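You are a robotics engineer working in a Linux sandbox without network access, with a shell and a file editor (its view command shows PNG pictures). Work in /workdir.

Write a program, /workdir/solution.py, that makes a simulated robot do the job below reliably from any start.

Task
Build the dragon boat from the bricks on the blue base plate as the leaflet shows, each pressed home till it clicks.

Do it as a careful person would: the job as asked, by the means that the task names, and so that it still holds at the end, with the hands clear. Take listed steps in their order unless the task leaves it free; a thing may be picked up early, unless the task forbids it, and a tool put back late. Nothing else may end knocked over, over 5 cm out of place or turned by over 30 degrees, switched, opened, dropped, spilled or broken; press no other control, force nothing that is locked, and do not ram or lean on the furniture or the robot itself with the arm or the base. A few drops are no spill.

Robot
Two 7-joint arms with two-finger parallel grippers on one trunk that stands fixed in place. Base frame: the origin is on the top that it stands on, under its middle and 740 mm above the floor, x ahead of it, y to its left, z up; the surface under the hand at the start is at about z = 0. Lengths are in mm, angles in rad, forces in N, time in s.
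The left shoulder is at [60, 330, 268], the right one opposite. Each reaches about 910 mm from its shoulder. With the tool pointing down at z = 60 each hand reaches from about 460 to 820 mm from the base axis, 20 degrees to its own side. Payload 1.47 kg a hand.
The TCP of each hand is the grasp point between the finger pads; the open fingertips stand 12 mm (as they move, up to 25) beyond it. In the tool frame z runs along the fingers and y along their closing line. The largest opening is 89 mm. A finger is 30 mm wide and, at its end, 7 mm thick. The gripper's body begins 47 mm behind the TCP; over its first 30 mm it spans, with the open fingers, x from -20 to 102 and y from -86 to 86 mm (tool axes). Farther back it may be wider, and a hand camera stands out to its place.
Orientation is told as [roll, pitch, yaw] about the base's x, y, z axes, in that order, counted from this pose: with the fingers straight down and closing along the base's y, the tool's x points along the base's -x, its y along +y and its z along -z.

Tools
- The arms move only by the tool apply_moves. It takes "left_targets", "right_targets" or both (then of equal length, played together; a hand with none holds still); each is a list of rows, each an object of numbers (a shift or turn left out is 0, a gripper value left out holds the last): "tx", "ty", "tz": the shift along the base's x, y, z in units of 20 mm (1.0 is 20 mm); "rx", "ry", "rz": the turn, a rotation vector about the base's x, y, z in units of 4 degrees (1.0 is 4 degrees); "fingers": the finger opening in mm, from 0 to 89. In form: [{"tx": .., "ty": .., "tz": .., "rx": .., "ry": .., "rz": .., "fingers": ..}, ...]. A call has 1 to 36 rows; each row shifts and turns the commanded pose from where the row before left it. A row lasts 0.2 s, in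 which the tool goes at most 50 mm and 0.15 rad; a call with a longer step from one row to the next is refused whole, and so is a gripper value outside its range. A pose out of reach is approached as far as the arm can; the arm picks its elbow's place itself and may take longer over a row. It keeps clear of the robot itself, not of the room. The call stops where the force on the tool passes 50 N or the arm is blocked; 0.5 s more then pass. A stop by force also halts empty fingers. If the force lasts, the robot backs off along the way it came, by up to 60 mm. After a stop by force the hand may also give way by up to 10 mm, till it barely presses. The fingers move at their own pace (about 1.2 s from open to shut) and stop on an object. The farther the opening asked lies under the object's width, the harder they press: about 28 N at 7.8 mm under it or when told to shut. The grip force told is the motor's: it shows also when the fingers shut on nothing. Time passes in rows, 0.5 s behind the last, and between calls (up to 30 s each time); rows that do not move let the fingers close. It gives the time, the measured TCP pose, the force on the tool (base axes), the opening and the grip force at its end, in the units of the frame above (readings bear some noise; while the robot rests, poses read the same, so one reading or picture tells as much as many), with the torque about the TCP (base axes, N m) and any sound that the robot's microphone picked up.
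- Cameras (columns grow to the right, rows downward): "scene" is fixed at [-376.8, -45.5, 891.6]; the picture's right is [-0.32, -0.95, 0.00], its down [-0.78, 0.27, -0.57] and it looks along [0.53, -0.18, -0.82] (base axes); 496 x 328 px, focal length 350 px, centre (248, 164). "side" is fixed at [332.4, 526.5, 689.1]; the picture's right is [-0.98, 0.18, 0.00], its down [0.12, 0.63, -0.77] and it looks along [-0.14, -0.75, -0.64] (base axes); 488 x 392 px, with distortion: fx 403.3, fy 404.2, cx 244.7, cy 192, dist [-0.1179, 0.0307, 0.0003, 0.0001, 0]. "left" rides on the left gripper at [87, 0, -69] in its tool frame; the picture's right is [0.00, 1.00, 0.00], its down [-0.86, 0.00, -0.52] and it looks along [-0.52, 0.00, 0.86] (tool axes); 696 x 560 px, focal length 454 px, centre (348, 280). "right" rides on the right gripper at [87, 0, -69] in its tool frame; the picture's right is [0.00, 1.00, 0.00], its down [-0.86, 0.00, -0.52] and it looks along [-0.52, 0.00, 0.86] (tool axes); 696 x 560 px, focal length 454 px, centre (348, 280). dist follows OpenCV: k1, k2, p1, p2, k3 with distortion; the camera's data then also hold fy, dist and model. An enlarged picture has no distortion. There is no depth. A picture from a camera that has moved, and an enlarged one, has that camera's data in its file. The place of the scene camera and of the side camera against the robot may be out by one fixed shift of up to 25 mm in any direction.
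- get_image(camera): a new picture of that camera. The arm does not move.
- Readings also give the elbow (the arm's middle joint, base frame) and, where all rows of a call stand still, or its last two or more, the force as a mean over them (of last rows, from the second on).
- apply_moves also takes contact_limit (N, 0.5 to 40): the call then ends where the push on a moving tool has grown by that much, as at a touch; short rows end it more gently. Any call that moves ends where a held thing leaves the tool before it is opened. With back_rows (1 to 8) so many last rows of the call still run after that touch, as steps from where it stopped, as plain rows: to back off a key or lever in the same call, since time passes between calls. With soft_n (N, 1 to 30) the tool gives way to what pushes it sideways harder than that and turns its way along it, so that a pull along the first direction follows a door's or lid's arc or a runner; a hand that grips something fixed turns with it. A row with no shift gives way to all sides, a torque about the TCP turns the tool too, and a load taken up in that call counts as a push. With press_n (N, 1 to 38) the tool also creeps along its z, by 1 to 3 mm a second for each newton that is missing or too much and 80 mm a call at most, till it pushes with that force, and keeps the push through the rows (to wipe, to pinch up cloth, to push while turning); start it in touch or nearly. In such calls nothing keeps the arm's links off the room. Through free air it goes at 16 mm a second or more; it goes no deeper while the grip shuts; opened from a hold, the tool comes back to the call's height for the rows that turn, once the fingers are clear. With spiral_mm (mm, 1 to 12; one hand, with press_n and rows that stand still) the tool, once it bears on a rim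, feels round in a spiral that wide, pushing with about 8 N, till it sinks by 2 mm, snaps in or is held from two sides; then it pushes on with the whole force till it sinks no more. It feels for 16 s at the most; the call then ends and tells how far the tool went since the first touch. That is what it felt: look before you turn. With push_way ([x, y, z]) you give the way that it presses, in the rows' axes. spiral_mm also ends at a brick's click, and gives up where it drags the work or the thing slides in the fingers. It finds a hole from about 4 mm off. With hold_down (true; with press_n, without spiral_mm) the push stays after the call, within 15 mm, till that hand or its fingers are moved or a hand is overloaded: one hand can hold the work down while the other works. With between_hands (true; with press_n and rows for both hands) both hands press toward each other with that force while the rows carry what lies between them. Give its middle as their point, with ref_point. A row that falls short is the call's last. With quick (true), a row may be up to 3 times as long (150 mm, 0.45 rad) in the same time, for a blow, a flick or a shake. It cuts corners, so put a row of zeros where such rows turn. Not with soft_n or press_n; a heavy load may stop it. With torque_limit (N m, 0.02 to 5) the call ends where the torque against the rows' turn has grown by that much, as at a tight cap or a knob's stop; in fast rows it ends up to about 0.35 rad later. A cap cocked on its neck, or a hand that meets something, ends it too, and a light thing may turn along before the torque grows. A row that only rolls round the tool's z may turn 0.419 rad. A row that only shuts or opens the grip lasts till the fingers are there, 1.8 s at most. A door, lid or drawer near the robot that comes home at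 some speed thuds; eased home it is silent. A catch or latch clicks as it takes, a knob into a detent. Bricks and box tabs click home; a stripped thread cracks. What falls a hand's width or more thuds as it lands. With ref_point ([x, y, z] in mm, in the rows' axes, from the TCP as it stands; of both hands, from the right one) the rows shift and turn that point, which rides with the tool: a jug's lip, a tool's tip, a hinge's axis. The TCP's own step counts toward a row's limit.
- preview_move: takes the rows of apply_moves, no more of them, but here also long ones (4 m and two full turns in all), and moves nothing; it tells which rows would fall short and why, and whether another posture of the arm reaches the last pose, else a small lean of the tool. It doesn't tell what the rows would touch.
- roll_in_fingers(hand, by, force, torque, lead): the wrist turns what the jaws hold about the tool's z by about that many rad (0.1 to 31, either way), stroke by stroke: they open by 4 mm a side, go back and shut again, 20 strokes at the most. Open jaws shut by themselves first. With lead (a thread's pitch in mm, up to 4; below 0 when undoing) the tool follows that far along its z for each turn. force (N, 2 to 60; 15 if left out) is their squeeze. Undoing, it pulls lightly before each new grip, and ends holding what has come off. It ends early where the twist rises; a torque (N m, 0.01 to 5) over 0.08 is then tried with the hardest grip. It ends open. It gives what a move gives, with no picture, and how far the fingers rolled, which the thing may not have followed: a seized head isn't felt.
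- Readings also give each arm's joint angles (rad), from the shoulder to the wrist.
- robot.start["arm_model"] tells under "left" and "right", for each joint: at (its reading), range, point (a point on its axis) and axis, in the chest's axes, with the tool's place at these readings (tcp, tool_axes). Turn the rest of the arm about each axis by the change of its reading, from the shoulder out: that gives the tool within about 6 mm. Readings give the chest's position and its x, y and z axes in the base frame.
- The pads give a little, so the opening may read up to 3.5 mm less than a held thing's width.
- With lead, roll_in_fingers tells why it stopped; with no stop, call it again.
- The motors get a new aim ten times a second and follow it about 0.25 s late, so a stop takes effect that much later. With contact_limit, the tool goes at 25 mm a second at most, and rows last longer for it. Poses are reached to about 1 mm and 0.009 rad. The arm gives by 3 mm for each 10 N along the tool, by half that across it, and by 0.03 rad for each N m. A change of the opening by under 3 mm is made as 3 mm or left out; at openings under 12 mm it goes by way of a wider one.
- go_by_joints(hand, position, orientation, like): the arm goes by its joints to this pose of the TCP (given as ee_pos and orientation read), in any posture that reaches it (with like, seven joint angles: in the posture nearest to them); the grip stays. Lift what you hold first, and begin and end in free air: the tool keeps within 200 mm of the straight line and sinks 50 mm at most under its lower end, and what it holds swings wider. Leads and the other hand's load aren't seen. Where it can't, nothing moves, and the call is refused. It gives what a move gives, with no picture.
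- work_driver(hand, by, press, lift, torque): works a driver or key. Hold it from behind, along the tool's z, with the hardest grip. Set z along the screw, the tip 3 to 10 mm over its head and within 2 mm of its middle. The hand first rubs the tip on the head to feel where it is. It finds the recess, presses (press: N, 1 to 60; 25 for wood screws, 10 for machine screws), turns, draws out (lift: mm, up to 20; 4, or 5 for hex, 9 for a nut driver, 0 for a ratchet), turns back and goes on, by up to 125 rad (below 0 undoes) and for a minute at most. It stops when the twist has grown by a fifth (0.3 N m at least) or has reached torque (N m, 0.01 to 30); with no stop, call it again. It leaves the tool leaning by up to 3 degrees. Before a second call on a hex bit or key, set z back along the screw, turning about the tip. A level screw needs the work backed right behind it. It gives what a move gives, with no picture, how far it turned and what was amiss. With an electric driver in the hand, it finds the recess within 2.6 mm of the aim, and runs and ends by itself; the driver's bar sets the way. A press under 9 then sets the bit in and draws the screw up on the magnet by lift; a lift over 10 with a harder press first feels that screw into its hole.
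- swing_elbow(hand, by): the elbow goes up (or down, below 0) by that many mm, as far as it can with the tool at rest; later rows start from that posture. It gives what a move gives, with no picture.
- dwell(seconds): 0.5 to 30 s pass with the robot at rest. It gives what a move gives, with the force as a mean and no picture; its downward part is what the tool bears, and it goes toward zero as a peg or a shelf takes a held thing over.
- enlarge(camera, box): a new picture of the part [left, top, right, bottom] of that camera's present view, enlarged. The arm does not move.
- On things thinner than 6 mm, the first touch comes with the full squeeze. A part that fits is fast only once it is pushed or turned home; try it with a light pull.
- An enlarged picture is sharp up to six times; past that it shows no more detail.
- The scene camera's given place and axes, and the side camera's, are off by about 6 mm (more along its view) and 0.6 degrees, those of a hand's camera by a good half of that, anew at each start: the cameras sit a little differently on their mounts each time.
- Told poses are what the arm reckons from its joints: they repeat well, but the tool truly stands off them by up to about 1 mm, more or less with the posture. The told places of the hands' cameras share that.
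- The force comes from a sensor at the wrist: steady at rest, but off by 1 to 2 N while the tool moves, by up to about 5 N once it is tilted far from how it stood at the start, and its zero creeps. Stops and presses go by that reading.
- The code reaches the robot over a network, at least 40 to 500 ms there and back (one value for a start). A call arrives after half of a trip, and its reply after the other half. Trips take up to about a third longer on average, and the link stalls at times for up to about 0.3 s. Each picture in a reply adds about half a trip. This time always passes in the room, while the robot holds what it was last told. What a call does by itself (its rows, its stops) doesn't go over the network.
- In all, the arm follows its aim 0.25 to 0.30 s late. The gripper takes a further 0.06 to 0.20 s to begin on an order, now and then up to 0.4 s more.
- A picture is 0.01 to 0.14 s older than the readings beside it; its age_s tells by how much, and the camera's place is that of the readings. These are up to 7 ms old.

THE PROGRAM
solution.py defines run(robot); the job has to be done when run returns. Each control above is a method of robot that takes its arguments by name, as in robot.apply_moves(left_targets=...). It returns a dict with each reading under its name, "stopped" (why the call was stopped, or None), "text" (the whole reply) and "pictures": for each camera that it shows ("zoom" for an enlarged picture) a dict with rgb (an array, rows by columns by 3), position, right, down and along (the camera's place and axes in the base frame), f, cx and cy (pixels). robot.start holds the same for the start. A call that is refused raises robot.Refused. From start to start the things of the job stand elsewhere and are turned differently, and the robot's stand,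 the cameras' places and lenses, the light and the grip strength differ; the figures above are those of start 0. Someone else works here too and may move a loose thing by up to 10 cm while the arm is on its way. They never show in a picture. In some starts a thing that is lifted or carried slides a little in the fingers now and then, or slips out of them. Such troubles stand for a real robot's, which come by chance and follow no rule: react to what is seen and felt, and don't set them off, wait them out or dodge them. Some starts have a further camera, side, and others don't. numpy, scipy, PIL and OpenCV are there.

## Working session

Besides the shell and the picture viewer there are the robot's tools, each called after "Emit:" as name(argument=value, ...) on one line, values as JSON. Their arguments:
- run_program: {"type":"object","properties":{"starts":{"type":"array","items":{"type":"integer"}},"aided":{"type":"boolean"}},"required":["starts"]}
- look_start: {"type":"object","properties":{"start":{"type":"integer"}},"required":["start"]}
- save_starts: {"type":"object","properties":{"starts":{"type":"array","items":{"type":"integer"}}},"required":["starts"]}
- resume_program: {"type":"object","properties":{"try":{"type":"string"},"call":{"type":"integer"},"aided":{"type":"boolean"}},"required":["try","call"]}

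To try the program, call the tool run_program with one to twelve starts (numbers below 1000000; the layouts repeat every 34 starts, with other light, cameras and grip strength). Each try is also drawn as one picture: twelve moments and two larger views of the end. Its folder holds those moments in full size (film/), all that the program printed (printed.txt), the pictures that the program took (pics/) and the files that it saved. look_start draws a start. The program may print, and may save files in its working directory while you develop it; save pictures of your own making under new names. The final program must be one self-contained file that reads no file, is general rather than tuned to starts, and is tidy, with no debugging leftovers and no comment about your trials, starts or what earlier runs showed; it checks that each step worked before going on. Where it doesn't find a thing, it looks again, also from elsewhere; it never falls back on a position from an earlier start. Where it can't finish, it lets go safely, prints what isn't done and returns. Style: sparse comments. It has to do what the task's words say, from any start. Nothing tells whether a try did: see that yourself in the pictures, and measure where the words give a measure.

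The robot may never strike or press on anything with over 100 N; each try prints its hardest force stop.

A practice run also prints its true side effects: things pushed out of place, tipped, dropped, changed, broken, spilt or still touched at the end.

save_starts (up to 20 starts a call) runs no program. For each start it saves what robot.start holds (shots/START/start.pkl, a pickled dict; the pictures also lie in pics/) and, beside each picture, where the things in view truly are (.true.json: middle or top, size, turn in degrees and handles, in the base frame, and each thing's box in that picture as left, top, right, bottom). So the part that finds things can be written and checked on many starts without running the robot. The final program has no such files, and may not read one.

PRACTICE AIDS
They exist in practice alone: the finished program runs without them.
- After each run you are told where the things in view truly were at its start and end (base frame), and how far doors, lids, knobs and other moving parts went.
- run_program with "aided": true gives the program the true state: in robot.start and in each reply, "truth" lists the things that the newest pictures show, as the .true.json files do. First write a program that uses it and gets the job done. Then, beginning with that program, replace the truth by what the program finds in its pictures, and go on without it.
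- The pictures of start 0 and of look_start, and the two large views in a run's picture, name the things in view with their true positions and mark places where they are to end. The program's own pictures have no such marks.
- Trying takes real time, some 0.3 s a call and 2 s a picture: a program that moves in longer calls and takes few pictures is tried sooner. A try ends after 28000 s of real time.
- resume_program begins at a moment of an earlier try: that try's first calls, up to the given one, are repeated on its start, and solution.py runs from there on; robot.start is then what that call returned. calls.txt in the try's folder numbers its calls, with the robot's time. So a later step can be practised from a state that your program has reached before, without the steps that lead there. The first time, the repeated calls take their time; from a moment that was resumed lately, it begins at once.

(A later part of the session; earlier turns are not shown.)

```bash
cd /workdir && cat src/h_model.py src/i_find.py src/j_turn.py
```

```text
# The leaflet's bricks in order: name, column and row of the middle, level, quarter turns.
LEAFLET = [
    ("red two-by-four", 3.5, 2.5, 0, 0), ("red two-by-four", 7.5, 2.5, 0, 0),
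    ("red two-by-three", 1, 2.5, 1, 0), ("red two-by-three", 9, 2.5, 1, 0),
    ("yellow round", 5.5, 2.5, 1, 0),
    ("brown one-by-six", 3, 2.5, 1, 1), ("brown one-by-six", 7, 2.5, 1, 1),
    ("green slope", 0.5, 2.5, 2, 0),
    ("green two-by-two", 9.5, 2.5, 2, 0),
    ("green two-by-three", 10, 2.5, 3, 0),
    ("orange slope", 8.5, 2.5, 4, 2),
    ("white round", 10, 2, 4, 0), ("white round", 10, 3, 4, 0),
]
LEANS = ((0,), (-0.2, 0.2), (-0.4, 0.4), (-0.6, 0.6), (-0.85, 0.85))
TIP_HALF = 16.0


class Grip:
    """A way to hold or press a brick: the tool's pose in the brick's frame, and what speaks against it."""

    def __init__(self, tool, width, cost=0.0, span=None, tipping=None):
        self.tool, self.width, self.cost, self.span, self.tipping = tool, width, cost, span, tipping
        self.by_stud = width == 2 * STUD_R


def grip_at(point, heading, lean, width, cost):
    """The grip with the fingertips at a point, leaning about their closing line; below 0 the camera comes low."""
    cost += 6 * abs(lean) + 8 * max(0, lean - 0.3) + 35 * max(0, -lean - 0.2)
    tips = flat(*point + Z * (TIP_HALF - 4) * np.sin(abs(lean)), heading)
    return Grip(tips @ pose(axes=turn(Y * lean) @ DOWN) @ pose(-Z * tip_reach(width)), width, cost)


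def body_grips(shape, middle, leans, widest, height):
    """Ways to hold a brick by two sides, near a point of it, with the fingertips at a height."""
    found = []
    for quarter in range(4):
        across = quarter % 2
        length, width = shape.half[across], 2 * shape.half[1 - across]
        if width > widest or (across and shape.form == "slope"):
            continue
        along = turn(Z * quarter * np.pi / 2) @ X
        side = grid(span(length - 1, 1) * (shape.form != "round"), np.arange(1, TALL)) @ np.array([along, Z])
        side = side[shape.holds(side)]
        for offset, lean in grid([0, -9.5, 9.5, -35, 35], leans):
            place = middle @ along + offset
            if abs(place) < length + 2 and (abs(offset) < 10 or length > 40):
                cost = abs(offset) / 12 + 0.5 * (offset < -10) + 0.02 * (width - 16) - 0.01 * length
                grip = grip_at(place * along + Z * height, quarter * np.pi / 2, lean, width, cost)
                x, _, z = carry(inverse(grip.tool), side).T
                bite = np.minimum(TIP_HALF - np.abs(x), tip_reach(width) - z).max()
                grip.cost += 12 * np.exp(-bite / 2.5)
                found += [grip] * bool(bite > 4)
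    return found


class Step:
    """One brick of the model: its place on the plate, and the studs that take it."""

    def __init__(self, entry, earlier):
        name, column, row, level, quarters = self.entry = entry
        self.name, self.shape = name, SHAPES[name]
        self.at = flat((column - 5.5) * PITCH, (row - 2.5) * PITCH, PLATE_TALL + level * TALL, quarters * np.pi / 2)
        back = inverse(self.at)
        studs = np.concatenate([carry(back, PLATE.studs)] + [carry(back @ step.at, step.shape.studs) for step in earlier])
        studs -= Z * STUD_TALL
        self.support = studs[(np.abs(studs) < np.r_[self.shape.half, 1]).all(1)]
        self.bearing = self.support.mean(0)
        beside = [carry(back @ step.at, step.shape.cells) for step in earlier] + [np.zeros((0, 3))]
        offsets = (self.shape.cells[:, None] - np.concatenate(beside)).reshape(-1, 3)
        offsets = offsets[np.abs(norm(offsets) - PITCH) < 1]
        self.crowded, self.away = len(offsets) > 0, np.sign(offsets.sum(0).round())
        self.on = [step for step in earlier if step.carries(self)]
        self.weak = len(self.support) < len(self.shape.cells)
        # The studs under which there is no gap all the way down to the plate.
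        firm = [carry(back @ step.at, step.firm + Z * TALL) for step in self.on] or [self.support]
        self.firm = self.support[norm(self.support[:, None] - np.concatenate(firm)).min(1) < 1]
        # Pressing a brick down would lever off one under it that reaches far out past its own studs.
        levers = [(self.bearing - carry(back @ step.at, step.bearing)) * [1, 1, 0] for step in self.on if len(step.support) < 3]
        self.overhang = sum((unit(lever) for lever in levers if norm(lever) > 20), 0 * Z)
        self.overhung = self.overhang.any()

    def carries(self, step):
        studs = carry(inverse(self.at) @ step.at, step.support)
        return (norm(studs[:, None] + Z * STUD_TALL - self.shape.studs) < 1).any()

    def covers(self, step):
        """Whether this brick lies over the studs that hold another."""
        point = carry(inverse(self.at) @ step.at, step.bearing)
        return point[2] < -1 and (np.abs(point[:2]) < self.shape.half + 1).all()

    def grips(self, leans):
        """Ways to hold the brick while it is set down; the smallest is held by its stud."""
        if len(self.shape.cells) > 1:
            return body_grips(self.shape, self.bearing, [lean for lean in leans if -0.5 < lean < 0.7], 50, 7.0)
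        return [grip_at(turn(Z * heading) @ (11, 0, TALL - 17 * max(0, lean)), heading, lean, 2 * STUD_R, 6 * abs(lean))
                for heading in np.arange(8) * np.pi / 4 for lean in leans if abs(lean) < 0.3]

    def presses(self, leans):
        """Ways to press on the brick's studs with shut fingers, best on those that stand firm."""
        firm = self.firm if len(self.firm) else self.support
        top, found = firm.mean(0) + Z * (TALL + STUD_TALL), []
        soft = self.shape.cells[norm(self.shape.cells[:, None] - firm).min(1) > 1]
        for heading, lean, aside in grid(np.arange(8) * np.pi / 4, leans, [0, -3.5, 3.5]):
            for offset in [-np.sign(lean) * (TIP_HALF - 4) * np.cos(lean)] if lean else [0, -9, 9]:
                tips = flat(*top, heading) @ pose((offset, aside, 0))
                reach = np.abs(carry(inverse(tips), soft) - X * (lean != 0) * -offset)[:, :2]
                levered = (reach < [STUD_R + TIP_HALF * (lean == 0), STUD_R + 7]).all(1).sum()
                found.append(grip_at(tips[:3, 3], heading, lean, 0.0, abs(offset) / 9 + abs(aside) / 2 + 1.5 * levered))
        return found

    def pinches(self):
        """Ways to squeeze the brick and the one under it together, from an upper edge to the far lower one."""
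        found, half = [], self.shape.half[1]
        for side, flip, lean, tilt in grid([1, -1], [1, -1], [0.62, 0.54, 0.72], [0, -0.25, 0.25, -0.45, 0.45]):
            along = np.array([0, -side * np.sin(lean), -np.cos(lean)])
            across = np.array([0, -side * np.cos(lean), np.sin(lean)])
            tops = [(0, -side * half, TALL), (0, -side * (PITCH / 2 + STUD_R), TALL + STUD_TALL)]
            lower = np.array([-4, side * half, -TALL])
            width = ((tops - lower) @ across).max()
            middle = pose(lower + across * (width / 2 + 1), np.c_[np.cross(flip * across, along), flip * across, along])
            tool = middle @ pose(axes=turn(Y * tilt)) @ pose(Z * (8.5 - tip_reach(width)))
            found.append(Grip(tool, width + 12 - 10 * abs(tilt), 25 * abs(lean - 0.62) + 14 * abs(tilt), width))
        return found


def variants(shape, at):
    """The poses that a brick can't be told apart in."""
    count = 12 if len(shape.cells) == 1 else shape.symmetry
    return [at @ flat(0, 0, 0, k * 2 * np.pi / count) for k in range(count)]


def leaflet_blocks(leaflet, shoulders):
    """The leaflet on its stand, the wall behind it and the ends of the table."""
    along = carry(inverse(leaflet), shoulders)[:, 0]
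    page = leaflet @ PAGE
    return [block(page, (-214, -4, -8), (214, 312, 9)), block(leaflet, (-214, -20, 0), (214, 100, 150)),
            block(leaflet, (-1500, 105, 0), (1500, 900, WALL_TALL)),
            block(leaflet, (-1500, -1500, 0), (min(-650, along.min() - 165), 900, WALL_TALL)),
            block(leaflet, (max(760, along.max() + 250), -1500, 0), (1500, 600, 400))]


WALL_TALL = 520.0
PAGE = pose((0, -97, 2), turn(X * np.radians(60)))


COLOURS = ("red", "orange", "yellow", "green", "blue", "brown", "white")


def paints(view, table):
    """Each pixel's brick colour as an index, or -1; colours are judged against the table's."""
    ratios = np.log((view.tones(1.0) + 12) / (table + 12))
    warm, cool, light = ratios[..., 0] - ratios[..., 1], ratios[..., 2] - ratios[..., 1], ratios.mean(2)
    tests = [(warm > 0.7) | ((warm > 0.42) & (cool > 0.1 - 0.6 * warm)),
             (warm > 0.39) & (light > -1.3),
             (warm > 0.03) & (cool < np.minimum(-0.3, 0.5 * light)),
             (warm < -0.2) & (cool < 0.15),
             (warm < -0.12) & (cool > 0.38),
             (warm > 0.1) & (light < -0.25),
             (cool - warm > 0.1) & (cool < 0.3) & (light > -0.6)]
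    _, patch, sizes, _ = cv2.connectedComponentsWithStats(tests[-1].astype(np.uint8), connectivity=4)
    tests[-1] &= sizes[patch, cv2.CC_STAT_AREA] < 4000 * view.scale(view.on_level(view.size / 2, 0)) ** 2
    return np.select(tests, range(len(COLOURS)), -1)


# How dark the leaflet's page is, in squares of 20 mm.
INK = """
233333233310000000000 211122111220001200011 110011110112001100011 277311586103231234300 148972467414663365321
111211113210132355552 211133111320003300022 134311131011220003200 166511153144730316500 124641145446641355200
211133112322211232211 111111000116432134431 115311031028996399983 232213252012586388772 454534554122122222222"""


def find_leaflet(view):
    """The leaflet's pose on the table, and how well its page matches the picture."""
    ink = np.array([int(digit) for digit in "".join(INK.split())], np.float32)[:, None]
    points = carry(PAGE, grid(np.arange(290, 0, -20), span(200, 20), [0])[:, [1, 0, 2]])
    dark = -np.log(cv2.GaussianBlur(view.rgb.min(2).astype(np.float32), (0, 0), 6) + 30)
    clear = view.clear(130).astype(np.float32)
    clear[[0, -1]] = clear[:, [0, -1]] = 0

    def best(xs, ys, yaws):
        places, found = grid(xs, ys, [0]), []
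        for yaw in yaws:
            pixels = view.project(carry(flat(0, 0, 0, yaw), points)[:, None] + places)
            weight, tones = sample(clear, pixels), sample(dark, pixels)
            count = weight.sum(0) + 1e-6
            a, b = (values - (weight * values).sum(0) / count for values in (ink, tones))
            match = (weight * a * b).sum(0) / np.sqrt((weight * a * a).sum(0) * (weight * b * b + 2e-3).sum(0) + 1e-6)
            match *= np.minimum(1, count / (0.7 * len(points)))
            found.append((match.max(), *places[match.argmax(), :2], yaw))
        return max(found)

    _, x, y, yaw = best(np.arange(300, 800, 14), span(460, 14), span(1.2, 0.07) - np.pi / 2)
    match, x, y, yaw = best(x + span(14, 2), y + span(14, 2), yaw + span(0.08, 0.01))
    return flat(x, y, 0, yaw), match


def hull_of(view, shape, at):
    return cv2.convexHull(view.project(carry(at, shape.outline)).clip(-4000, 4000).astype(np.float32))[:, 0]


def cover(view, parts, grown=0.0):
    """The pixels that parts [(shape, pose)] take up, grown by so many millimetres."""
    mask = np.zeros(view.size[::-1], np.uint8)
    for shape, at in parts:
        if view.local(at[:3, 3])[2] > 40:
            hull = hull_of(view, shape, at).round().astype(np.int32)
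            cv2.fillConvexPoly(mask, hull, 1)
            cv2.polylines(mask, [hull], True, 1, int(1 + 2 * grown * view.scale(at[:3, 3])))
    return mask > 0


def evidence(view, labels, colour, known, grown):
    """For each pixel: 1 where it has the colour and no known part explains that, -1 where such a brick can't be."""
    signs = np.where((labels < 0) | (labels == COLOURS.index("blue")), -1, 0).astype(np.float32)
    own = labels == COLOURS.index(colour)
    signs[own] = ~cover(view, [part for part in known if part[0].colour == colour], grown)[own]
    return signs * view.clear()


def blobs(view, mask):
    """The patches of a mask that could be bricks, largest first: area, middle and outline, at a brick's height."""
    width = int(np.clip(4 * view.scale(view.on_level(view.size / 2, 0)), 2, 25))
    mask = cv2.morphologyEx(mask.astype(np.uint8), cv2.MORPH_OPEN, np.ones((width, width), np.uint8))
    found = []
    for contour in cv2.findContours(mask, cv2.RETR_EXTERNAL, cv2.CHAIN_APPROX_NONE)[0]:
        outline = view.on_level(cv2.convexHull(contour)[:, 0], 12)
        middle = view.on_level(contour[:, 0].mean(0), 12)
        area = (cv2.contourArea(contour) + len(contour) / 2) / view.scale(middle) ** 2
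        if area > 55:
            found.append((area, middle, outline))
    return sorted(found, key=lambda blob: -blob[0])


def rests(shape):
    """The poses in which a brick can lie on the table, upright first."""
    downs = [-Z, Z, Y] + [-X] * (shape.symmetry < 4)
    if shape.form == "slope":
        downs += [-Y, unit(np.array([TALL + STUD_TALL - LIP, 0, shape.half[0] + PITCH / 2 - STUD_R]))]
    elif shape.form == "round" and len(shape.cells) > 1:
        downs += [turn(Z * roll) @ Y for roll in (0.4, 0.8, 1.2)]
    return [resting(shape, down) for down in downs]


def resting(shape, down, at=HOME):
    """A brick tipped from a pose till one of its own directions points down, and set on the table."""
    way = at[:3, :3] @ down
    axis = np.cross(way, -Z) if norm(way[:2]) > 1e-6 else X
    tipped = pose(axes=turn(unit(axis) * np.arccos(np.clip(-way[2], -1, 1))) @ at[:3, :3])
    shift = carry(at, shape.middle) - carry(tipped, shape.middle)
    return shifted(tipped, np.r_[shift[:2], -carry(tipped, shape.outline)[:, 2].min()])


def rest_near(shape, at):
    """The pose of rest on the table that is nearest to a pose."""
    down = -at[2, :3]
    downs = [-rest[2, :3] for rest in rests(shape)] + [-X, -Y] + [X] * (shape.form != "slope")
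    downs += [unit(down * [1, 1, 0])] * (shape.form == "round")
    return resting(shape, max(downs, key=lambda each: each @ down), at)


def matches(view, signs, blob, options):
    """Move each option (shape, pose) across the blob to where it covers most: score and pose."""
    _, middle, outline = blob
    reach = max(norm(shape.half) for shape, _ in options)
    zoom = np.clip(28 / reach, 0.3, 1.5) / view.scale(middle)
    pixels = view.project(outline) * zoom
    border = (reach + 12) * view.scale(middle) * zoom
    corner, size = pixels.min(0) - border, (np.ptp(pixels, axis=0) + 2 * border).astype(int)
    signs = cv2.warpAffine(cv2.GaussianBlur(signs, (0, 0), 0.4 / zoom), np.c_[np.eye(2) * zoom, -corner], size)
    found = []
    for shape, at in options:
        hull = hull_of(view, shape, at) * zoom
        low = hull.min(0)
        kernel = np.zeros(np.minimum(np.ptp(hull, axis=0) + 2, size).astype(int)[::-1], np.uint8)
        cv2.fillConvexPoly(kernel, (16 * (hull - low)).astype(np.int32), 1, shift=4)
        _, score, _, place = cv2.minMaxLoc(cv2.matchTemplate(signs, kernel.astype(np.float32), cv2.TM_CCORR))
        centre = carry(at, shape.middle)
        moved = view.on_level(view.project(centre) + (corner + place - low) / zoom, centre[2])
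        found.append((score, shifted(at, moved - centre)))
    return found


def settle(view, parts, frame, others=(), radius=2.5, slack=(5, 5, 5, 0.01, 0.01, 0.05), near=None, spin=0.0):
    """Fit a frame that is known to a few millimetres: the frame, the share of edges that agree, and their number."""
    shifts = grid(span(radius, 0.5), span(radius, 0.5), span(min(radius, 2) * (slack[2] > 0.5), 1))
    frame, _ = sweep(view, parts, frame, moves_of(shifts, span(spin, 0.04)[:, None] * Z), others, near)
    return refine(view, parts, frame, slack, others, near, reaches=(1.2, 1.0, 0.8, 0.6, 0.5, 0.5))


def settle_lying(view, shape, at, others=(), radius=2.5, spin=0.0):
    """The same for a brick that lies on something level."""
    frame = flat(*carry(at, shape.middle))
    slack = (9, 9, 0.3, 0.002, 0.002, 1e-4 if len(shape.cells) == 1 and tilt_of(at) < 0.1 else 0.1)
    fitted, agreement, count = settle(view, [(shape, inverse(frame) @ at)], frame, others, radius, slack, spin=spin)
    return flat(*fitted[:3, 3], yaw_of(fitted)) @ inverse(frame) @ at, agreement, count


def fill(view, signs, shape, at):
    """How much of a brick's outline speaks for it, how much against it, and how much of its colour lies round it."""
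    inside = signs[cover(view, [(shape, at)])]
    beside = signs[cover(view, [(shape, at)], 5) & ~cover(view, [(shape, at)], 2)]
    area = max(cv2.contourArea(hull_of(view, shape, at)), len(inside), 1)
    return (inside > 0).sum() / area, (inside < 0).sum() / area, (beside > 0).sum() / (len(beside) + 1)


class Brick:
    """A loose brick; where it was fitted to a view, with the share of edges that agree and a score."""

    def __init__(self, name, at, agreement=1.0, score=0.0):
        self.name, self.shape, self.at = name, SHAPES[name], at
        self.agreement, self.score = agreement, score
        self.joined, self.tipping = False, None

    @property
    def middle(self):
        return carry(self.at, self.shape.middle)

    @property
    def propped(self):
        """Whether it lies on something else than the table."""
        now, level = (carry(at, self.shape.outline) for at in (self.at, rest_near(self.shape, self.at)))
        return norm(now - level).max() > 2.5

    @property
    def ready(self):
        return tilt_of(self.at) < 0.3 and not self.propped


def judged(view, signs, name, at, agreement, count, favour=1.0):
    good, bad, spilt = fill(view, signs, SHAPES[name], at)
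    likely = favour * (1 - bad) * max(0, 1 - 2 * spilt) * (good > 0.15 + bad and bad < 0.4)
    return Brick(name, at, agreement, (agreement - 0.35) * count ** 0.7 * likely)


def likeliest(fits):
    fits = [brick for brick in fits if brick.score > 0]
    return max(fits, key=lambda brick: brick.score * (1 if brick.propped else 1.2), default=None)


def lying_fits(view, signs, blob, names, others, level):
    """Bricks that could explain a blob, lying flat at a level."""
    options, place = [], view.on_level(view.project(blob[1]), 12 + level)[:2]
    for name in names:
        shape = SHAPES[name]
        for rest in rests(shape):
            turns = np.pi * 2 / shape.symmetry if abs(rest[2, 2]) > 0.9 else np.pi * 2
            step = turns if len(shape.cells) == 1 and abs(rest[2, 2]) > 0.9 else 0.1
            options += [(name, rest, yaw) for yaw in np.arange(0, turns, step)]
    found = matches(view, signs, blob, [(SHAPES[name], flat(*place, level, yaw) @ rest) for name, rest, yaw in options])
    most, tried, fits = max(score for score, _ in found), [], []
    for k in np.argsort([-score for score, _ in found]):
        (name, rest, yaw), (score, at) = options[k], found[k]
        shape, apart = SHAPES[name], [abs(wrap(yaw - angle)) for other, angle in tried if other is rest]
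        if score > (0.5 if tilt_of(rest) < 0.1 else 0.8) * most and len(apart) < 6:
            if min(apart, default=9) > (0.25 if shape.form == "round" else 0.9):
                tried.append((rest, yaw))
                fit = settle_lying(view, shape, at, others, 4.5 if len(shape.cells) == 1 else 2.5, 0.12)
                fits.append(judged(view, signs, name, *fit))
    return fits


def gap_under(shape, ats, blocks):
    """For each pose of a brick: its gap to the table or to what lies on it."""
    points = np.r_[shape.samples[::2, 0], shape.cells]
    return gaps(carry_spheres(np.array(ats)[:, None], dots(points)[:, 0]), blocks + [TABLE], 5)


def landed(view, shape, at, blocks):
    """The brick moved along the line of sight to where it first touches something."""
    sight = unit(carry(at, shape.middle) - view.eye)
    heights = np.arange(150, -1, -0.5)
    ats = [shifted(at, sight * way) for way in (heights - carry(at, shape.middle)[2]) / sight[2]]
    return ats[max(0, (gap_under(shape, ats, blocks) < -0.6).argmax() - 1)]


def level_at(view, point, blocks):
    """How high the ground is under a brick that is seen in line with a point."""
    return max(0, landed(view, SHAPES["white round"], pose(point - Z * TALL / 2), blocks)[2, 3])


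def levels_under(view, blob, blocks):
    """The heights of the table and of whatever else a blob may lie on."""
    _, middle, outline = blob
    levels = [0]
    for point in [middle, *outline[::len(outline) // 5 + 1]]:
        level = level_at(view, (point + middle) / 2, blocks)
        levels += [level] * all(abs(level - other) > 3.5 for other in levels)
    return levels


def shaken(view, shape, at, others, sizes):
    """A fit with all six ways free: the best of ever smaller random moves, then the edges."""
    random = np.random.default_rng(1)
    frame = pose(carry(at, shape.middle), view.camera[:3, :3])
    parts = [(shape, inverse(frame) @ at)]
    for size in sizes:
        moves = moves_of(turns=np.r_[[0 * X], random.normal(0, size / (8 + norm(shape.half) / 2), (800, 3))])
        moves[1:, :3, 3] = random.normal(0, 0.8 * size, (800, 3))
        frame, _ = sweep(view, parts, frame, moves, others, blur_mm=0.3 + 0.4 * size)
    frame, agreement, count = refine(view, parts, frame, (5, 5, 3, 0.2, 0.2, 0.2), others)
    return frame @ parts[0][1], agreement, count


def tumbled_fits(view, signs, blob, names, others, blocks):
    """Bricks that could explain a blob, lying anyhow on what else is there."""
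    fits, middle = [], view.on_level(view.project(blob[1]), level_at(view, blob[1], blocks) + TALL / 2)
    for name in names:
        shape = SHAPES[name]
        turns = Rotation.random(2500, random_state=0).as_matrix()
        found = matches(view, signs, blob, [(shape, pose(middle - axes @ shape.middle, axes)) for axes in turns])
        picked = []
        for _, at in sorted(found, key=lambda entry: -entry[0])[:400]:
            alike = np.array([variant[:3, :3] for variant in variants(shape, at)])
            if len(picked) < 50 and all(np.einsum("kij,ij->k", alike, other[:3, :3]).max() < 2.88 for other in picked):
                picked.append(at)
        rough = [judged(view, signs, name, *shaken(view, shape, at, others, (2.0, 1.2, 0.6))) for at in picked]
        for brick in sorted(rough, key=lambda brick: -brick.score)[:8]:
            at = landed(view, shape, brick.at, blocks)
            fits.append(judged(view, signs, name, *shaken(view, shape, at, others, (1.0, 0.6, 0.3))))
    return fits


def turns_left(shape, down):
    """How often a brick that lies with one of its own directions down must be taken and turned to stand upright."""
    if down[2] < -0.9:
        return 0
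    return 2 if down[2] > 0.9 or (shape.half[0] > 40 and abs(down[1]) > 0.7) else 1


def closings(shape, down):
    """The lines along which a lying brick can be gripped: line, width, points for the pads to bear on, and how many will do."""
    if shape.form == "round":
        lines = [turn(Z * roll) @ unit(np.cross(down, Z)) for roll in (0, -0.4, 0.4)] if norm(down[:2]) > 0.15 else circle(8)[:4]
        found = [(line, 2 * shape.half[0], np.arange(1, TALL)[:, None] * Z, 18) for line in lines]
    else:
        xs, ys = (span(half - 1, 2) for half in shape.half)
        side = grid(xs, [0], np.arange(1, TALL, 2))
        found = [(X, 2 * shape.half[0], grid([0], ys, np.arange(1, LIP if shape.form == "slope" else TALL, 2)), 45),
                 (Y, 2 * shape.half[1], side[shape.holds(side)], 50)]
    found.append((Z, TALL + STUD_TALL, shape.studs * [1, 1, 0.5], 2))
    return [each for each in found if each[1] < 70 and abs(each[0] @ down) < 0.6]


def tippings(shape, line):
    """Ways to let go of a brick held along a level line: what points down then, what once it lies, and the risk."""
    first = X if abs(line[2]) > 0.5 else -Z
    downs = np.array([turn(line * angle) @ first for angle in np.arange(72) * np.pi / 36])
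    heights = ((shape.outline - ([-2.5, 0, 9.5] if shape.form == "slope" else [0, 0, 11.5])) @ downs.T).max(0)
    if shape.form == "round" and first is X:
        return [(down, down, 0.0) for down in downs[::9]]
    found = []
    for rest in range(72):
        climbs = {way: (np.diff(heights[(rest + way * np.arange(20)) % 72]) > 0).argmin() for way in (1, -1)}
        if min(climbs.values()) > 0 and rest_near(shape, resting(shape, downs[rest]))[2, :3] @ downs[rest] < -0.998:
            found.append((downs[rest], downs[rest], 0.0))
            for way, climb in climbs.items():
                for count in range(climb - 2, 1, -2):
                    tipped = (rest + way * count) % 72
                    risk = 0.25 * count + 0.5 * (heights[tipped] - heights[rest]) + 6 / (climb - count)
                    found.append((downs[tipped], downs[rest], risk))
    return found


def lean_cost(axes):
    """What speaks against a tool that points so, given in the room's axes."""
    lean = np.arctan2(axes[2, 0], -axes[2, 2])
    return 2 * abs(lean) + 6 * max(0, lean - 0.7) + 10 * max(0, -lean - 0.3)


def turning_grips(brick, blocks):
    """Ways to take a brick however it lies, each with a way to let it go that brings it nearer to standing upright."""
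    shape, at, found = brick.shape, brick.at, []
    left = 3 if brick.propped else turns_left(shape, -at[2, :3])
    shifts = moves_of(grid(span(48, 4), [0], span(42, 2)))
    for line, width, core, enough in closings(shape, -at[2, :3]):
        hand, tip = hand_spheres(width + 15), tip_reach(width)
        hand = np.r_[hand, hand_spheres(width)[:12]]
        releases = [each for each in tippings(shape, line) if turns_left(shape, each[1]) <= left]
        for side, lean in grid([1, -1], np.arange(-0.6, 1.5, 0.1)):
            across = side * line
            along = turn(across * lean) @ unit(across * (across @ at[2, :3]) - at[2, :3])
            centre = pose(core.mean(0), np.c_[np.cross(across, along), across, along])
            on_pad = np.abs(carry(inverse(centre), core) - shifts[:, None, :3, 3] - Z * (tip - 13)) < [12, 1, 9.5]
            shares = np.minimum(1, on_pad.all(2).sum(1) / enough)
            reaches = carry(inverse(centre), shape.corners)[:, 2].min() - shifts[:, 2, 3]
            tools, shares = (values[(shares > 0.3) & (reaches > -40)] for values in (centre @ shifts, shares))
            spheres = carry_spheres(tools[:, None], hand)
            room = gaps(spheres, [(inverse(at) @ frame, *size) for frame, *size in blocks + [TABLE]], 20)
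            for down, rest, risk in releases if len(tools) else []:
                level = resting(shape, down)
                least = np.minimum(room, (carry(level, spheres[..., :3])[..., 2] - hand[:, 3]).min(1))
                costs = np.where(least > 1.5, 3 * (1 - shares) + 4 * np.exp(-least.clip(0) / 2.5), np.inf)
                tool, turns = tools[costs.argmin()], turns_left(shape, rest)
                cost = costs.min() + lean_cost(at @ tool) + lean_cost(level @ tool) + risk
                if np.isfinite(cost):
                    found.append(Grip(tool, width, cost + 20 * turns + 10 * (turns == left), tipping=(down, rest)))
    return found
```

```bash
cd /workdir && cat src/k_scene.py src/l_search.py dbg.py; cat t39.py; cat e15.py
```

```text
class Scene:
    """What is known of the table, and how the arms get about on it."""

    def __init__(self, robot):
        readings, self.heard = dict(robot.start), Counter()
        self.arms = [Arm(robot, side, readings, self.heard) for side in ("left", "right")]
        self.leaflet = self.plate = self.berth = None
        self.done, self.loose = [], []
        self.goal, self.barred, self.used = None, [], []

    @property
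    def built(self):
        return [(PLATE, HOME)] + [(step.shape, step.at) for step in self.done]

    def todo(self):
        return [entry for entry in LEAFLET if all(entry is not step.entry for step in self.done)]

    def next_step(self):
        return Step(self.todo()[0], self.done)

    def parts(self, skip=None):
        """The plate and the bricks that are not in a hand, each as shape and pose."""
        model = [] if self.plate is None else [(shape, self.plate @ at) for shape, at in self.built]
        return model + [(brick.shape, brick.at) for brick in self.loose if brick is not skip]

    def other(self, arm):
        return self.arms[arm is self.arms[0]]

    def room(self):
        return [] if self.leaflet is None else leaflet_blocks(self.leaflet, [arm.chain.shoulder for arm in self.arms])

    def fixtures(self, arm):
        """Until the room is known, all that is low and not close round the arm's column counts as taken."""
        unknown = [block(flat(*arm.chain.shoulder[:2], 0, k * np.pi / 4), (195, -900, 0), (1200, 900, WALL_TALL - 15))
                   for k in range(8)]
        return MAST + stand_blocks(self.other(arm).chain.shoulder, OTHER_MARGIN) + (self.room() or unknown)

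    def blocks(self, arm, skip=None, level=None):
        """All obstacles for an arm while the other rests; bricks of the model at a level are drawn stud by stud."""
        other = self.other(arm)
        blocks = self.fixtures(arm) + other.blocks(other.rest)
        for shape, at in self.parts(skip):
            blocks += part_blocks(shape, at, level is not None and abs(at[2, 3] - level) < 4)
        return blocks

    def screens(self, arm, posture):
        """What may stand between an arm's camera and the table."""
        other = self.other(arm)
        stands = stand_blocks(arm.chain.shoulder) + stand_blocks(other.chain.shoulder)
        return MAST + stands + self.room() + arm.blocks(posture, 0)[:6] + other.blocks(other.rest, 0)

    def look(self, arm, around=None):
        view = arm.look(around)
        view.screens = self.screens(arm, arm.joints)
        return view

    def rest(self, arm):
        if np.abs(arm.joints - arm.rest).max() > 0.15:
            other = self.other(arm)
            arm.travel(arm.rest, self.blocks(arm) + other.blocks(other.joints))

    def travel(self, arm, posture):
        self.rest(self.other(arm))
        self.goal = (arm, posture)
        note("   go", arm.side, posture)
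        arm.travel(posture, self.blocks(arm))

    def penalty(self, arm, posture):
        """What speaks against a posture that failed before."""
        return 8 * sum(owner is arm and np.abs(posture - failed)[:4].max() < 0.3 for owner, failed in self.barred)

    def rise(self):
        """Lift both hands over whatever stands in the room."""
        for arm in self.arms:
            arm.shift(Z * max(1, 335 - arm.tool[2, 3]))
        for arm in self.arms:
            foot = arm.chain.shoulder * [1, 1, 0]
            outward = unit(arm.tool[:3, 3] * [1, 1, 0] - foot)
            arm.move(pose(foot + 330 * outward + 570 * Z, arm.aim[:3, :3]))
        for arm in self.arms:
            self.rest(arm)

    def look_out(self, points, weights, arms):
        """Go to the lookout that shows most of the points, from a new side if it can; gives its arm, or None."""
        wanted = np.flatnonzero(weights > 0)
        wanted = wanted[::len(wanted) // 400 + 1]
        points, weights, best = points[wanted], weights[wanted], (0.0, None, None)
        for arm in arms:
            postures = arm.lookouts()
            postures = postures[arm.clearance(postures, self.blocks(arm), 89) > 22]
            views = [arm.view_from(tool) for tool in arm.chain.tools(postures)]
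            stale = [sum(np.exp(-(norm(view.eye - eye) / 150) ** 2) for eye in self.used) for view in views]
            worth = [weights * np.clip(800 / norm(points - view.eye), 0, 1.2) ** 2 / (1 + 2 * old)
                     for view, old in zip(views, stale)]
            bounds = [value @ view.shows(points, 25) for value, view in zip(worth, views)]
            for k in np.argsort(bounds)[::-1]:
                if bounds[k] <= best[0]:
                    break
                views[k].screens = self.screens(arm, postures[k])
                gain = worth[k] @ views[k].shows(points, 25, 15) / (1 + self.penalty(arm, postures[k]))
                best = max(best, (gain, arm, postures[k]), key=lambda entry: entry[0])
        if best[1] is not None:
            self.travel(*best[1:])
            self.used.append(carry(best[1].tool, best[1].mount[:3, 3]))
        return best[1]


LOOKS = 14


def room_round(shape, at, growth):
    return carry(at, shape.middle + (shape.outline - shape.middle) * growth)


def load_points(arm):
    return room_round(arm.load.shape, arm.tool @ arm.held, 1.25)


def around(points, border):
    return (np.reshape(points, (-1, 1, 3)) + circle(8) * border).reshape(-1, 3)


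def nearest_variant(shape, at, like):
    return min(variants(shape, at), key=lambda variant: norm(turn_of(inverse(like) @ variant)))


class Searcher(Scene):
    """Finds the leaflet, the plate and the bricks, and keeps track of them."""

    lead, plate_known = None, False

    def find_room(self):
        """The leaflet stands against the wall, so its pose tells where the room is."""
        zone = grid([330, 450, 570, 690], span(400, 100), [0, 250])
        weights = np.ones(len(zone))
        self.leaflet, match = max((find_leaflet(self.look(arm)) for arm in self.arms), key=lambda found: found[1])
        note("leaflet", vec(self.leaflet), match)
        for _ in range(8):
            if match > 0.8:
                return
            self.leaflet = None
            arm = self.look_out(zone, weights, self.arms)
            if arm:
                view = self.look(arm)
                weights[view.shows(zone, 60)] *= 0.5
                self.leaflet, match = find_leaflet(view)
                note("leaflet", vec(self.leaflet), match)
        self.leaflet = None
        raise Trouble("the leaflet is not to be seen")

    def on_table(self, view):
        """Which pixels show the table's top, or what lies on it."""
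        outline = carry(self.leaflet, grid(span(660, 30), np.arange(-680, 110, 30), [0]))
        outline = view.project(outline[view.local(outline)[:, 2] > 40]).clip(-4000, 4000).astype(np.int32)
        mask = np.zeros(view.size[::-1], np.uint8)
        if len(outline):
            cv2.fillConvexPoly(mask, cv2.convexHull(outline), 1)
        return view.clear() & (mask > 0)

    def lacking(self):
        have = self.loose + [arm.load for arm in self.arms if arm.load]
        return Counter(entry[0] for entry in self.todo()) - Counter(brick.name for brick in have)

    def search(self):
        """Look from one place after another till the plate and all loose bricks are known."""
        stands = [each for arm in self.arms for each in stand_blocks(arm.chain.shoulder)]
        cells = carry(self.leaflet, grid(span(640, 30), np.arange(-660, 70, 30.0), [10]))
        cells = cells[gaps(dots(cells), self.room() + MAST + stands) > 8]
        cells = cells[np.minimum(*[norm(cells[:, :2] - arm.chain.shoulder[:2]) for arm in self.arms]) < 820]
        weights = np.ones(len(cells))
        if self.lead is not None:
            weights = 0.01 + np.exp(-(norm((cells - self.lead)[:, :2]) / 130) ** 2)
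        for _ in range(LOOKS):
            unused = [arm for arm in self.arms if arm.table is None]
            if self.plate_known and not self.lacking() and not unused:
                self.lead = None
                return
            try:
                arm = self.look_out(cells, weights, unused or self.arms)
            except Blocked as trouble:
                note("BLOCKED", trouble, self.goal[1])
                self.barred.append(self.goal)
                continue
            if arm:
                view = self.look(arm)
                weights[view.shows(cells, 25, 15)] *= 0.06
                for middle in self.scan(arm, view):
                    weights += 3 * weights.mean() * (norm(cells - middle) < 50)
        if not self.plate_known:
            raise Trouble("the plate is not to be seen")
        if self.todo() and self.todo()[0][0] not in [brick.name for brick in self.loose + [arm.load for arm in self.arms if arm.load]]:
            raise Trouble("the brick is not to be seen")

    def scan(self, arm, view):
        """Look closely at all in a view that may be what is lacking; gives the places that stayed unclear."""
        table = self.on_table(view)
        arm.table = np.median(view.rgb[table], axis=0) if table.sum() > 20000 else arm.table
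        dump(view, arm, "out")
        if arm.table is None:
            return []
        labels, unclear = paints(view, arm.table), []
        for brick in list(self.loose):
            inside = cover(view, [(brick.shape, brick.at)], 4)
            if view.shows(room_round(brick.shape, brick.at, 1.3), 10, 10).all():
                if (labels[inside] < 0).mean() > 0.95:
                    note("GONE", brick.name, vec(brick.at))
                    self.loose.remove(brick)
        patches = blobs(view, table & (labels == COLOURS.index("blue")))
        if sum(area for area, _, _ in patches) > 3000:
            outline = np.concatenate([outline for _, middle, outline in patches if norm(middle - patches[0][1]) < 180])
            if not self.find_plate(arm, self.look(arm, around(outline, 45)), outline):
                unclear.append(outline.mean(0))
        for colour in sorted({SHAPES[name].colour for name in self.lacking()}):
            for blob in blobs(view, table & (evidence(view, labels, colour, self.parts(), 7) > 0))[:6]:
                if blob[0] < (900 if colour == "white" else 7000) and any(SHAPES[name].colour == colour for name in self.lacking()):
                    if not self.study(arm, self.look(arm, around(blob[2], 30)), colour, blob[1]):
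                        unclear.append(blob[1])
        return unclear

    def find_plate(self, arm, view, outline):
        """Fit the plate, with what is built on it, to the blue in a view."""
        dump(view, arm, "zoomplate")
        signs = evidence(view, paints(view, arm.table), "blue", [], 0)
        middle = (outline.min(0) + outline.max(0)) / 2
        options = [(PLATE, flat(*middle[:2], 0, yaw)) for yaw in np.arange(0, np.pi, 0.04)]
        at = max(matches(view, signs, (0, middle, outline), options), key=lambda found: found[0])[1]
        at = at if self.plate is None else nearest_variant(PLATE, at, self.plate)
        fits = [settle(view, self.built, variant, radius=4, slack=(9, 9, 0.3, 0.002, 0.002, 0.1), spin=0.04)
                for variant in variants(PLATE, at)]
        at, agreement, _ = fits[fits[1][1] > fits[0][1] + 0.08 and len(self.done) > 0]
        whole = view.shows(carry(at, PLATE.studs), 2).mean() > 0.8
        note("plate", vec(at), [round(fit[1], 2) for fit in fits], fill(view, signs, PLATE, at), whole)
        if agreement > 0.6 and whole and fill(view, signs, PLATE, at)[1] < 0.08:
            self.plate, self.plate_known = flat(*at[:2, 3], 0, yaw_of(at)), True
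        return self.plate_known

    def ground(self):
        """What a fallen brick may lie on, but for the table: the model and the feet of the columns."""
        model = self.parts()[:len(self.built) * (self.plate is not None)]
        feet = [stand_blocks(arm.chain.shoulder)[1] for arm in self.arms]
        return feet + [each for shape, at in model for each in part_blocks(shape, at, True)]

    def identify(self, arm, view, colour, middle, expected=None):
        """The brick of a colour that a close view shows near a point, or None."""
        if self.plate_known and norm((self.plate[:3, 3] - middle)[:2]) < 150:
            if view.shows(carry(self.plate, PLATE.studs)).sum() > 12:
                self.fit_model(arm, view)
        others, ground = self.parts(expected), self.ground()
        signs = evidence(view, paints(view, arm.table), colour, others, 1.5)
        middle = view.on_level(view.project(middle), 12)
        blob = next((blob for blob in blobs(view, signs > 0)
                     if norm(blob[2] - middle).min() < 25 or norm(blob[1] - middle) < 45), None)
        names = sorted({name for name, *_ in self.todo() if SHAPES[name].colour == colour})
        if blob is None or not names:
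            return None
        fits = [brick for level in levels_under(view, blob, ground) for brick in lying_fits(view, signs, blob, names, others, level)
                if -2.6 < gap_under(brick.shape, [brick.at], ground)[0] < 2]
        raised = sorted((brick for brick in fits if brick.propped), key=lambda brick: -brick.score)[:3]
        step = self.next_step()
        if raised and step.name in names:
            raised.append(Brick(step.name, self.plate @ step.at @ pose(Z * STUD_TALL)))
        fits += [judged(view, signs, brick.name, *shaken(view, brick.shape, brick.at, others, (2, 1.2, 0.6, 0.3))) for brick in raised]
        if expected and expected.propped:
            fit = shaken(view, expected.shape, expected.at, others, (4, 3, 2, 1.2, 0.6))
            fits.append(judged(view, signs, expected.name, *fit, 1.15))
        elif expected:
            fit = settle_lying(view, expected.shape, expected.at, others, 6, 0.12)
            fits.append(judged(view, signs, expected.name, *fit, 1.15))
        best = likeliest(fits)
        near = ground + self.room() + [each for shape, at in others for each in part_blocks(shape, at)]
        crowded = gaps(dots(blob[2]), near).min() < 15
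        if (crowded or self.lead is not None) and (best is None or best.agreement < (0.72 if crowded else 0.6)):
            names = [name for name in names if name in self.lacking() or expected]
            fits += tumbled_fits(view, signs, blob, names, others, ground)
            best = likeliest(fits)
        note("  fits", *[f"{b.name} t{np.degrees(tilt_of(b.at)):.0f} z{b.middle[2]:.0f} {b.score:.0f} a{b.agreement:.2f};" for b in sorted(fits, key=lambda b: -b.score)[:3]])
        return best if best and best.agreement > 0.58 else None

    def study(self, arm, view, colour, middle):
        """Add the bricks of a colour that lie near a point; tells whether there were any."""
        dump(view, arm, "zoom")
        for count in range(3):
            brick = self.identify(arm, view, colour, middle)
            if brick is None or view.shows(carry(brick.at, brick.shape.outline), 2).mean() < 0.8:
                break
            self.loose = [each for each in self.loose if norm(each.middle - brick.middle) > 14] + [brick]
            note("found", brick.name, vec(brick.at), brick.agreement)
        return count > 0

    def check_brick(self, arm, brick):
        """Look again, from close by, before the fingers go down."""
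        view = self.look(arm, room_round(brick.shape, brick.at, 1.6))
        found = self.identify(arm, view, brick.shape.colour, brick.middle, brick)
        if found and found.name == brick.name:
            at = nearest_variant(brick.shape, found.at, brick.at)
            change = inverse(brick.at) @ at
            note("brick", vec(change), found.agreement)
            if norm(change[:3, 3]) < 10 and norm(turn_of(change)) < 0.3:
                brick.at = at
                return
        dump(view, arm, "moved")
        self.loose = [each for each in self.loose + [found] if each and each is not brick]
        self.lead = brick.middle
        raise Trouble("the brick is not as it was seen before")

    def check_load(self, arm, view=None):
        """See how the held brick sits in the fingers."""
        view = view or arm.look(load_points(arm))
        shape, before = arm.load.shape, view.tool @ arm.held
        slack = (5, 5, 5, 0.02, 0.02, 0.03) if arm.width > 12 else (2, 2, 0.03, 0.001, 0.001, 1e-4)
        fits = [settle(view, [(shape, HOME)], before, radius=radius, slack=slack) for radius in (0, 1.5)]
        if max(fit[1] for fit in fits) < 0.65 and arm.width > 12:
            shifts, turns = grid(span(9, 1), [0], span(9, 1)), span(0.3, 0.05)[:, None] * Y
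            moves = inverse(arm.held) @ moves_of(shifts, turns, Z * 20) @ arm.held
            wide, _ = sweep(view, [(shape, HOME)], before, moves, blur_mm=0.8)
            fits.append(settle(view, [(shape, HOME)], wide, radius=1, slack=slack))
        at, agreement, _ = max(fits, key=lambda fit: fit[1] + 0.03 * (fit is fits[0]))
        change = vec(inverse(view.tool) @ at @ inverse(arm.held))
        arm.held = inverse(view.tool) @ at
        note("load" if agreement > 0.62 and norm(change[:3]) < 2 else "LOAD", change, agreement, arm.opening)
        if agreement < 0.62: keep(view, arm, self, None)

    def fit_model(self, arm, view):
        """Fit the plate near where it was; its studs would also fit one row off, its blue would not."""
        others = [] if arm.load is None else [(arm.load.shape, view.tool @ arm.held)]
        others += [(brick.shape, brick.at) for brick in self.loose if brick.at[2, 3] > 3]
        signs = evidence(view, paints(view, arm.table), "blue", [], 0)
        at = self.plate
        for radius in (7, 1.5):
            at, agreement, _ = settle(view, self.built, at, others, radius)
            rivals = [at @ pose(PITCH * way) for way in (0 * X, X, -X, Y, -Y)]
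            blue = np.array([signs[cover(view, [(PLATE, rival)])].sum() for rival in rivals]) / view.scale(at[:3, 3]) ** 2
            note("model", vec(inverse(self.plate) @ at), agreement, blue[1:].max() - blue[0])
            if blue.max() < blue[0] + 500:
                if agreement > 0.5:
                    self.plate = flat(*at[:3, 3], yaw_of(at))
                return agreement > 0.5
            at = rivals[blue.argmax()]
        return False

    def check_model(self, arm):
        view = self.look(arm)
        if not self.fit_model(arm, view):
            dump(view, arm, "platemoved")
            self.lead, self.plate_known = self.plate[:3, 3], False
            raise Trouble("the plate is not where it was")
        return view

    def standing(self, view, step, heights):
        """How well a brick of the model agrees with a view, at the best of some heights over its place; 1 if out of sight."""
        others = [(shape, self.plate @ at) for shape, at in self.built if at is not step.at]
        fits = [refine(view, [(step.shape, HOME)], self.plate @ step.at @ pose(Z * height), (0.5, 0.5, 0.5, 0.03, 0.03, 0.01),
                       others, reaches=(1.2, 1.0, 0.8)) for height in heights]
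        note("standing", step.name, *[f"{fit[1]:.2f}/{fit[2]}" for fit in fits])
        return max(agreement if count > 40 else 1 for _, agreement, count in fits)


np.set_printoptions(precision=2, suppress=True, linewidth=200)
LOG = open("log.txt", "w")
KEPT = [0]


def vec(t):
    return np.r_[t[:3, 3], np.degrees(turn_of(t))]


def note(*things):
    print(*[f"{t:.2f}" if isinstance(t, (float, np.floating)) else t for t in things], file=LOG, flush=True)


def keep(v, arm, job, step=None):
    import pickle
    KEPT[0] += 1
    pickle.dump(dict(rgb=cv2.imencode(".png", v.rgb)[1], f=v.f, centre=v.centre, camera=v.camera, tool=v.tool, opening=v.opening,
                     P=job.plate, held=arm.held, n=len(job.built) - 1), open(f"v{KEPT[0]:03d}.pkl", "wb"))
    note("   kept", KEPT[0])


def watch(arm, name, reply):
    lines = [l for l in reply["text"].split("\n") if l.startswith("heard")]
    if name == "dwell" and not KEPT[0]:
        note([l for l in reply["text"].split("\n") if "force" in l], [k for k in reply if "force" in k])
    lines += [l for l in reply["text"].split("\n") if "leant" in l]
    if lines or reply["stopped"]:
        note("   !", arm.side, name, f't={reply["time_s"]:.0f}', lines, (reply["stopped"] or "")[:110], arm.tool[:3, 3], arm.opening)


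DUMP = [0]
BUILD = True


def dump(v, arm, tag):
    import pickle
    DUMP[0] += 1
    pickle.dump(dict(rgb=cv2.imencode(".png", v.rgb)[1], f=v.f, centre=v.centre, camera=v.camera, tool=v.tool, opening=v.opening, screens=v.screens,
                     truth=arm.readings.get("truth"), side=arm.side, q=arm.joints, table=arm.table, state=STATE[0]()), open(f"s{DUMP[0]:03d}_{tag}.pkl", "wb"))
    note("   dump", DUMP[0], tag)


STATE = [lambda: None]
_init = Scene.__init__


def _spy(self, robot):
    _init(self, robot)
    STATE[0] = lambda: dict(leaflet=self.leaflet, plate=self.plate, done=[s.entry for s in self.done], loose=[(b.name, b.at) for b in self.loose])


Scene.__init__ = _spy


def gauge(J):
    for step in [s for s in J.bare() if s.weak and len(J.done) == 13][::3]:
        try:
            plans = least_leaning(lambda leans: J.placings(step, step.presses(leans)))
            arm, grip, seat = J.come_over(step, plans, lambda grip: 80)
        except Trouble:
            continue
        for near in J.done[2], J.done[4], J.done[9]:
            mid = (J.plate @ near.at)[:3, 3]
            if not arm.view_from(arm.tool).shows(mid[None], 40).all():
                continue
            v = J.look(arm, around([mid, mid + Z * 30], 45))
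            P = settle(v, J.built, J.plate)[0]
            out = []
            for s in J.done:
                others = [(shape, P @ at) for shape, at in J.built if at is not s.at]
                at, a, n = refine(v, [(s.shape, HOME)], P @ s.at, (.003, .003, 2, .02, .02, .0005), others)
                g = carry(inverse(P @ s.at) @ at, s.support)[:, 2]
                out.append(f"{g.min():.2f}/{g.max():.2f}".replace("0.", ".") if n > 120 and a > .6 else "-")
            note("GAUGE", *out)
        J.rest(arm)


def finale(J):
    gauge(J)
    note("END", len(J.done), J.heard, [(b.name, b.at[:2, 3].round()) for b in J.loose])
from t35 import *
def job2(f):
    v,d=lds(f);s=int(f.split('start')[1].split('/')[0])%34;J=scene_of(s);S=d['state'];J.leaflet,J.plate=S['leaflet'],S['plate'];J.done=[]
    for e in S['done']: J.done.append(Step([x for x in LEAFLET if x==e][0],J.done))
    J.loose=[Brick(n,at) for n,at in S['loose']];J.plate_known=True;a=J.arms[0];a.table=d['table'];return v,d,J,a
if __name__=='__main__':
  for f,col in (('runs/043_start137/s044_zoom.pkl','orange'),('runs/043_start155/s044_zoom.pkl','white')):
    v,d,J,a=job2(f);b=J.identify(a,v,col,v.on_level(v.size/2,12));J.loose.append(b)
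    print(b.middle,carry(inverse(J.leaflet),b.middle),-b.at[2,:3],[a.chain.shoulder for a in J.arms])
    offers=J.turnings(b,b.at);print(len(offers),[(round(o.cost,1),o.grip.width,(b.at@o.grip.tool)[:3,2].round(1).tolist()) for o in offers[:6]])
    print([len(J.pickings(a,b,offers,[b.at])) for a in J.arms])
    free=turning_grips(b,[]);print('free',len(free),sorted({(round(g.cost),g.width) for g in free})[:8])
    p,sh=J.drag_plan(b);print(p.arm and p.arm.side,p.cost,sh,p.grip and p.grip.tool[:3,2:].T)
_cm=Builder.check_model;_tk=Builder.take;RND=[None];DROPPED=set()
def _drop(J,arm,p):
    if RND[0] is None: RND[0]=np.random.default_rng(int(abs(J.plate[0,3]*10)))
    if arm.load is not None and len(J.done) not in DROPPED and RND[0].random()<p:
        DROPPED.add(len(J.done));note('INJECT',arm.load.name,arm.tool[:3,3]);w=arm.width;arm.width=0;arm.grip(w+7);arm.call('dwell',seconds=1);arm.width=w;arm.grip(0)
def check_model(J,arm):
    _drop(J,arm,.3);return _cm(J,arm)
def take(J,plan):
    _tk(J,plan);_drop(J,plan.arm,.25)
Builder.check_model=check_model;Builder.take=take
```

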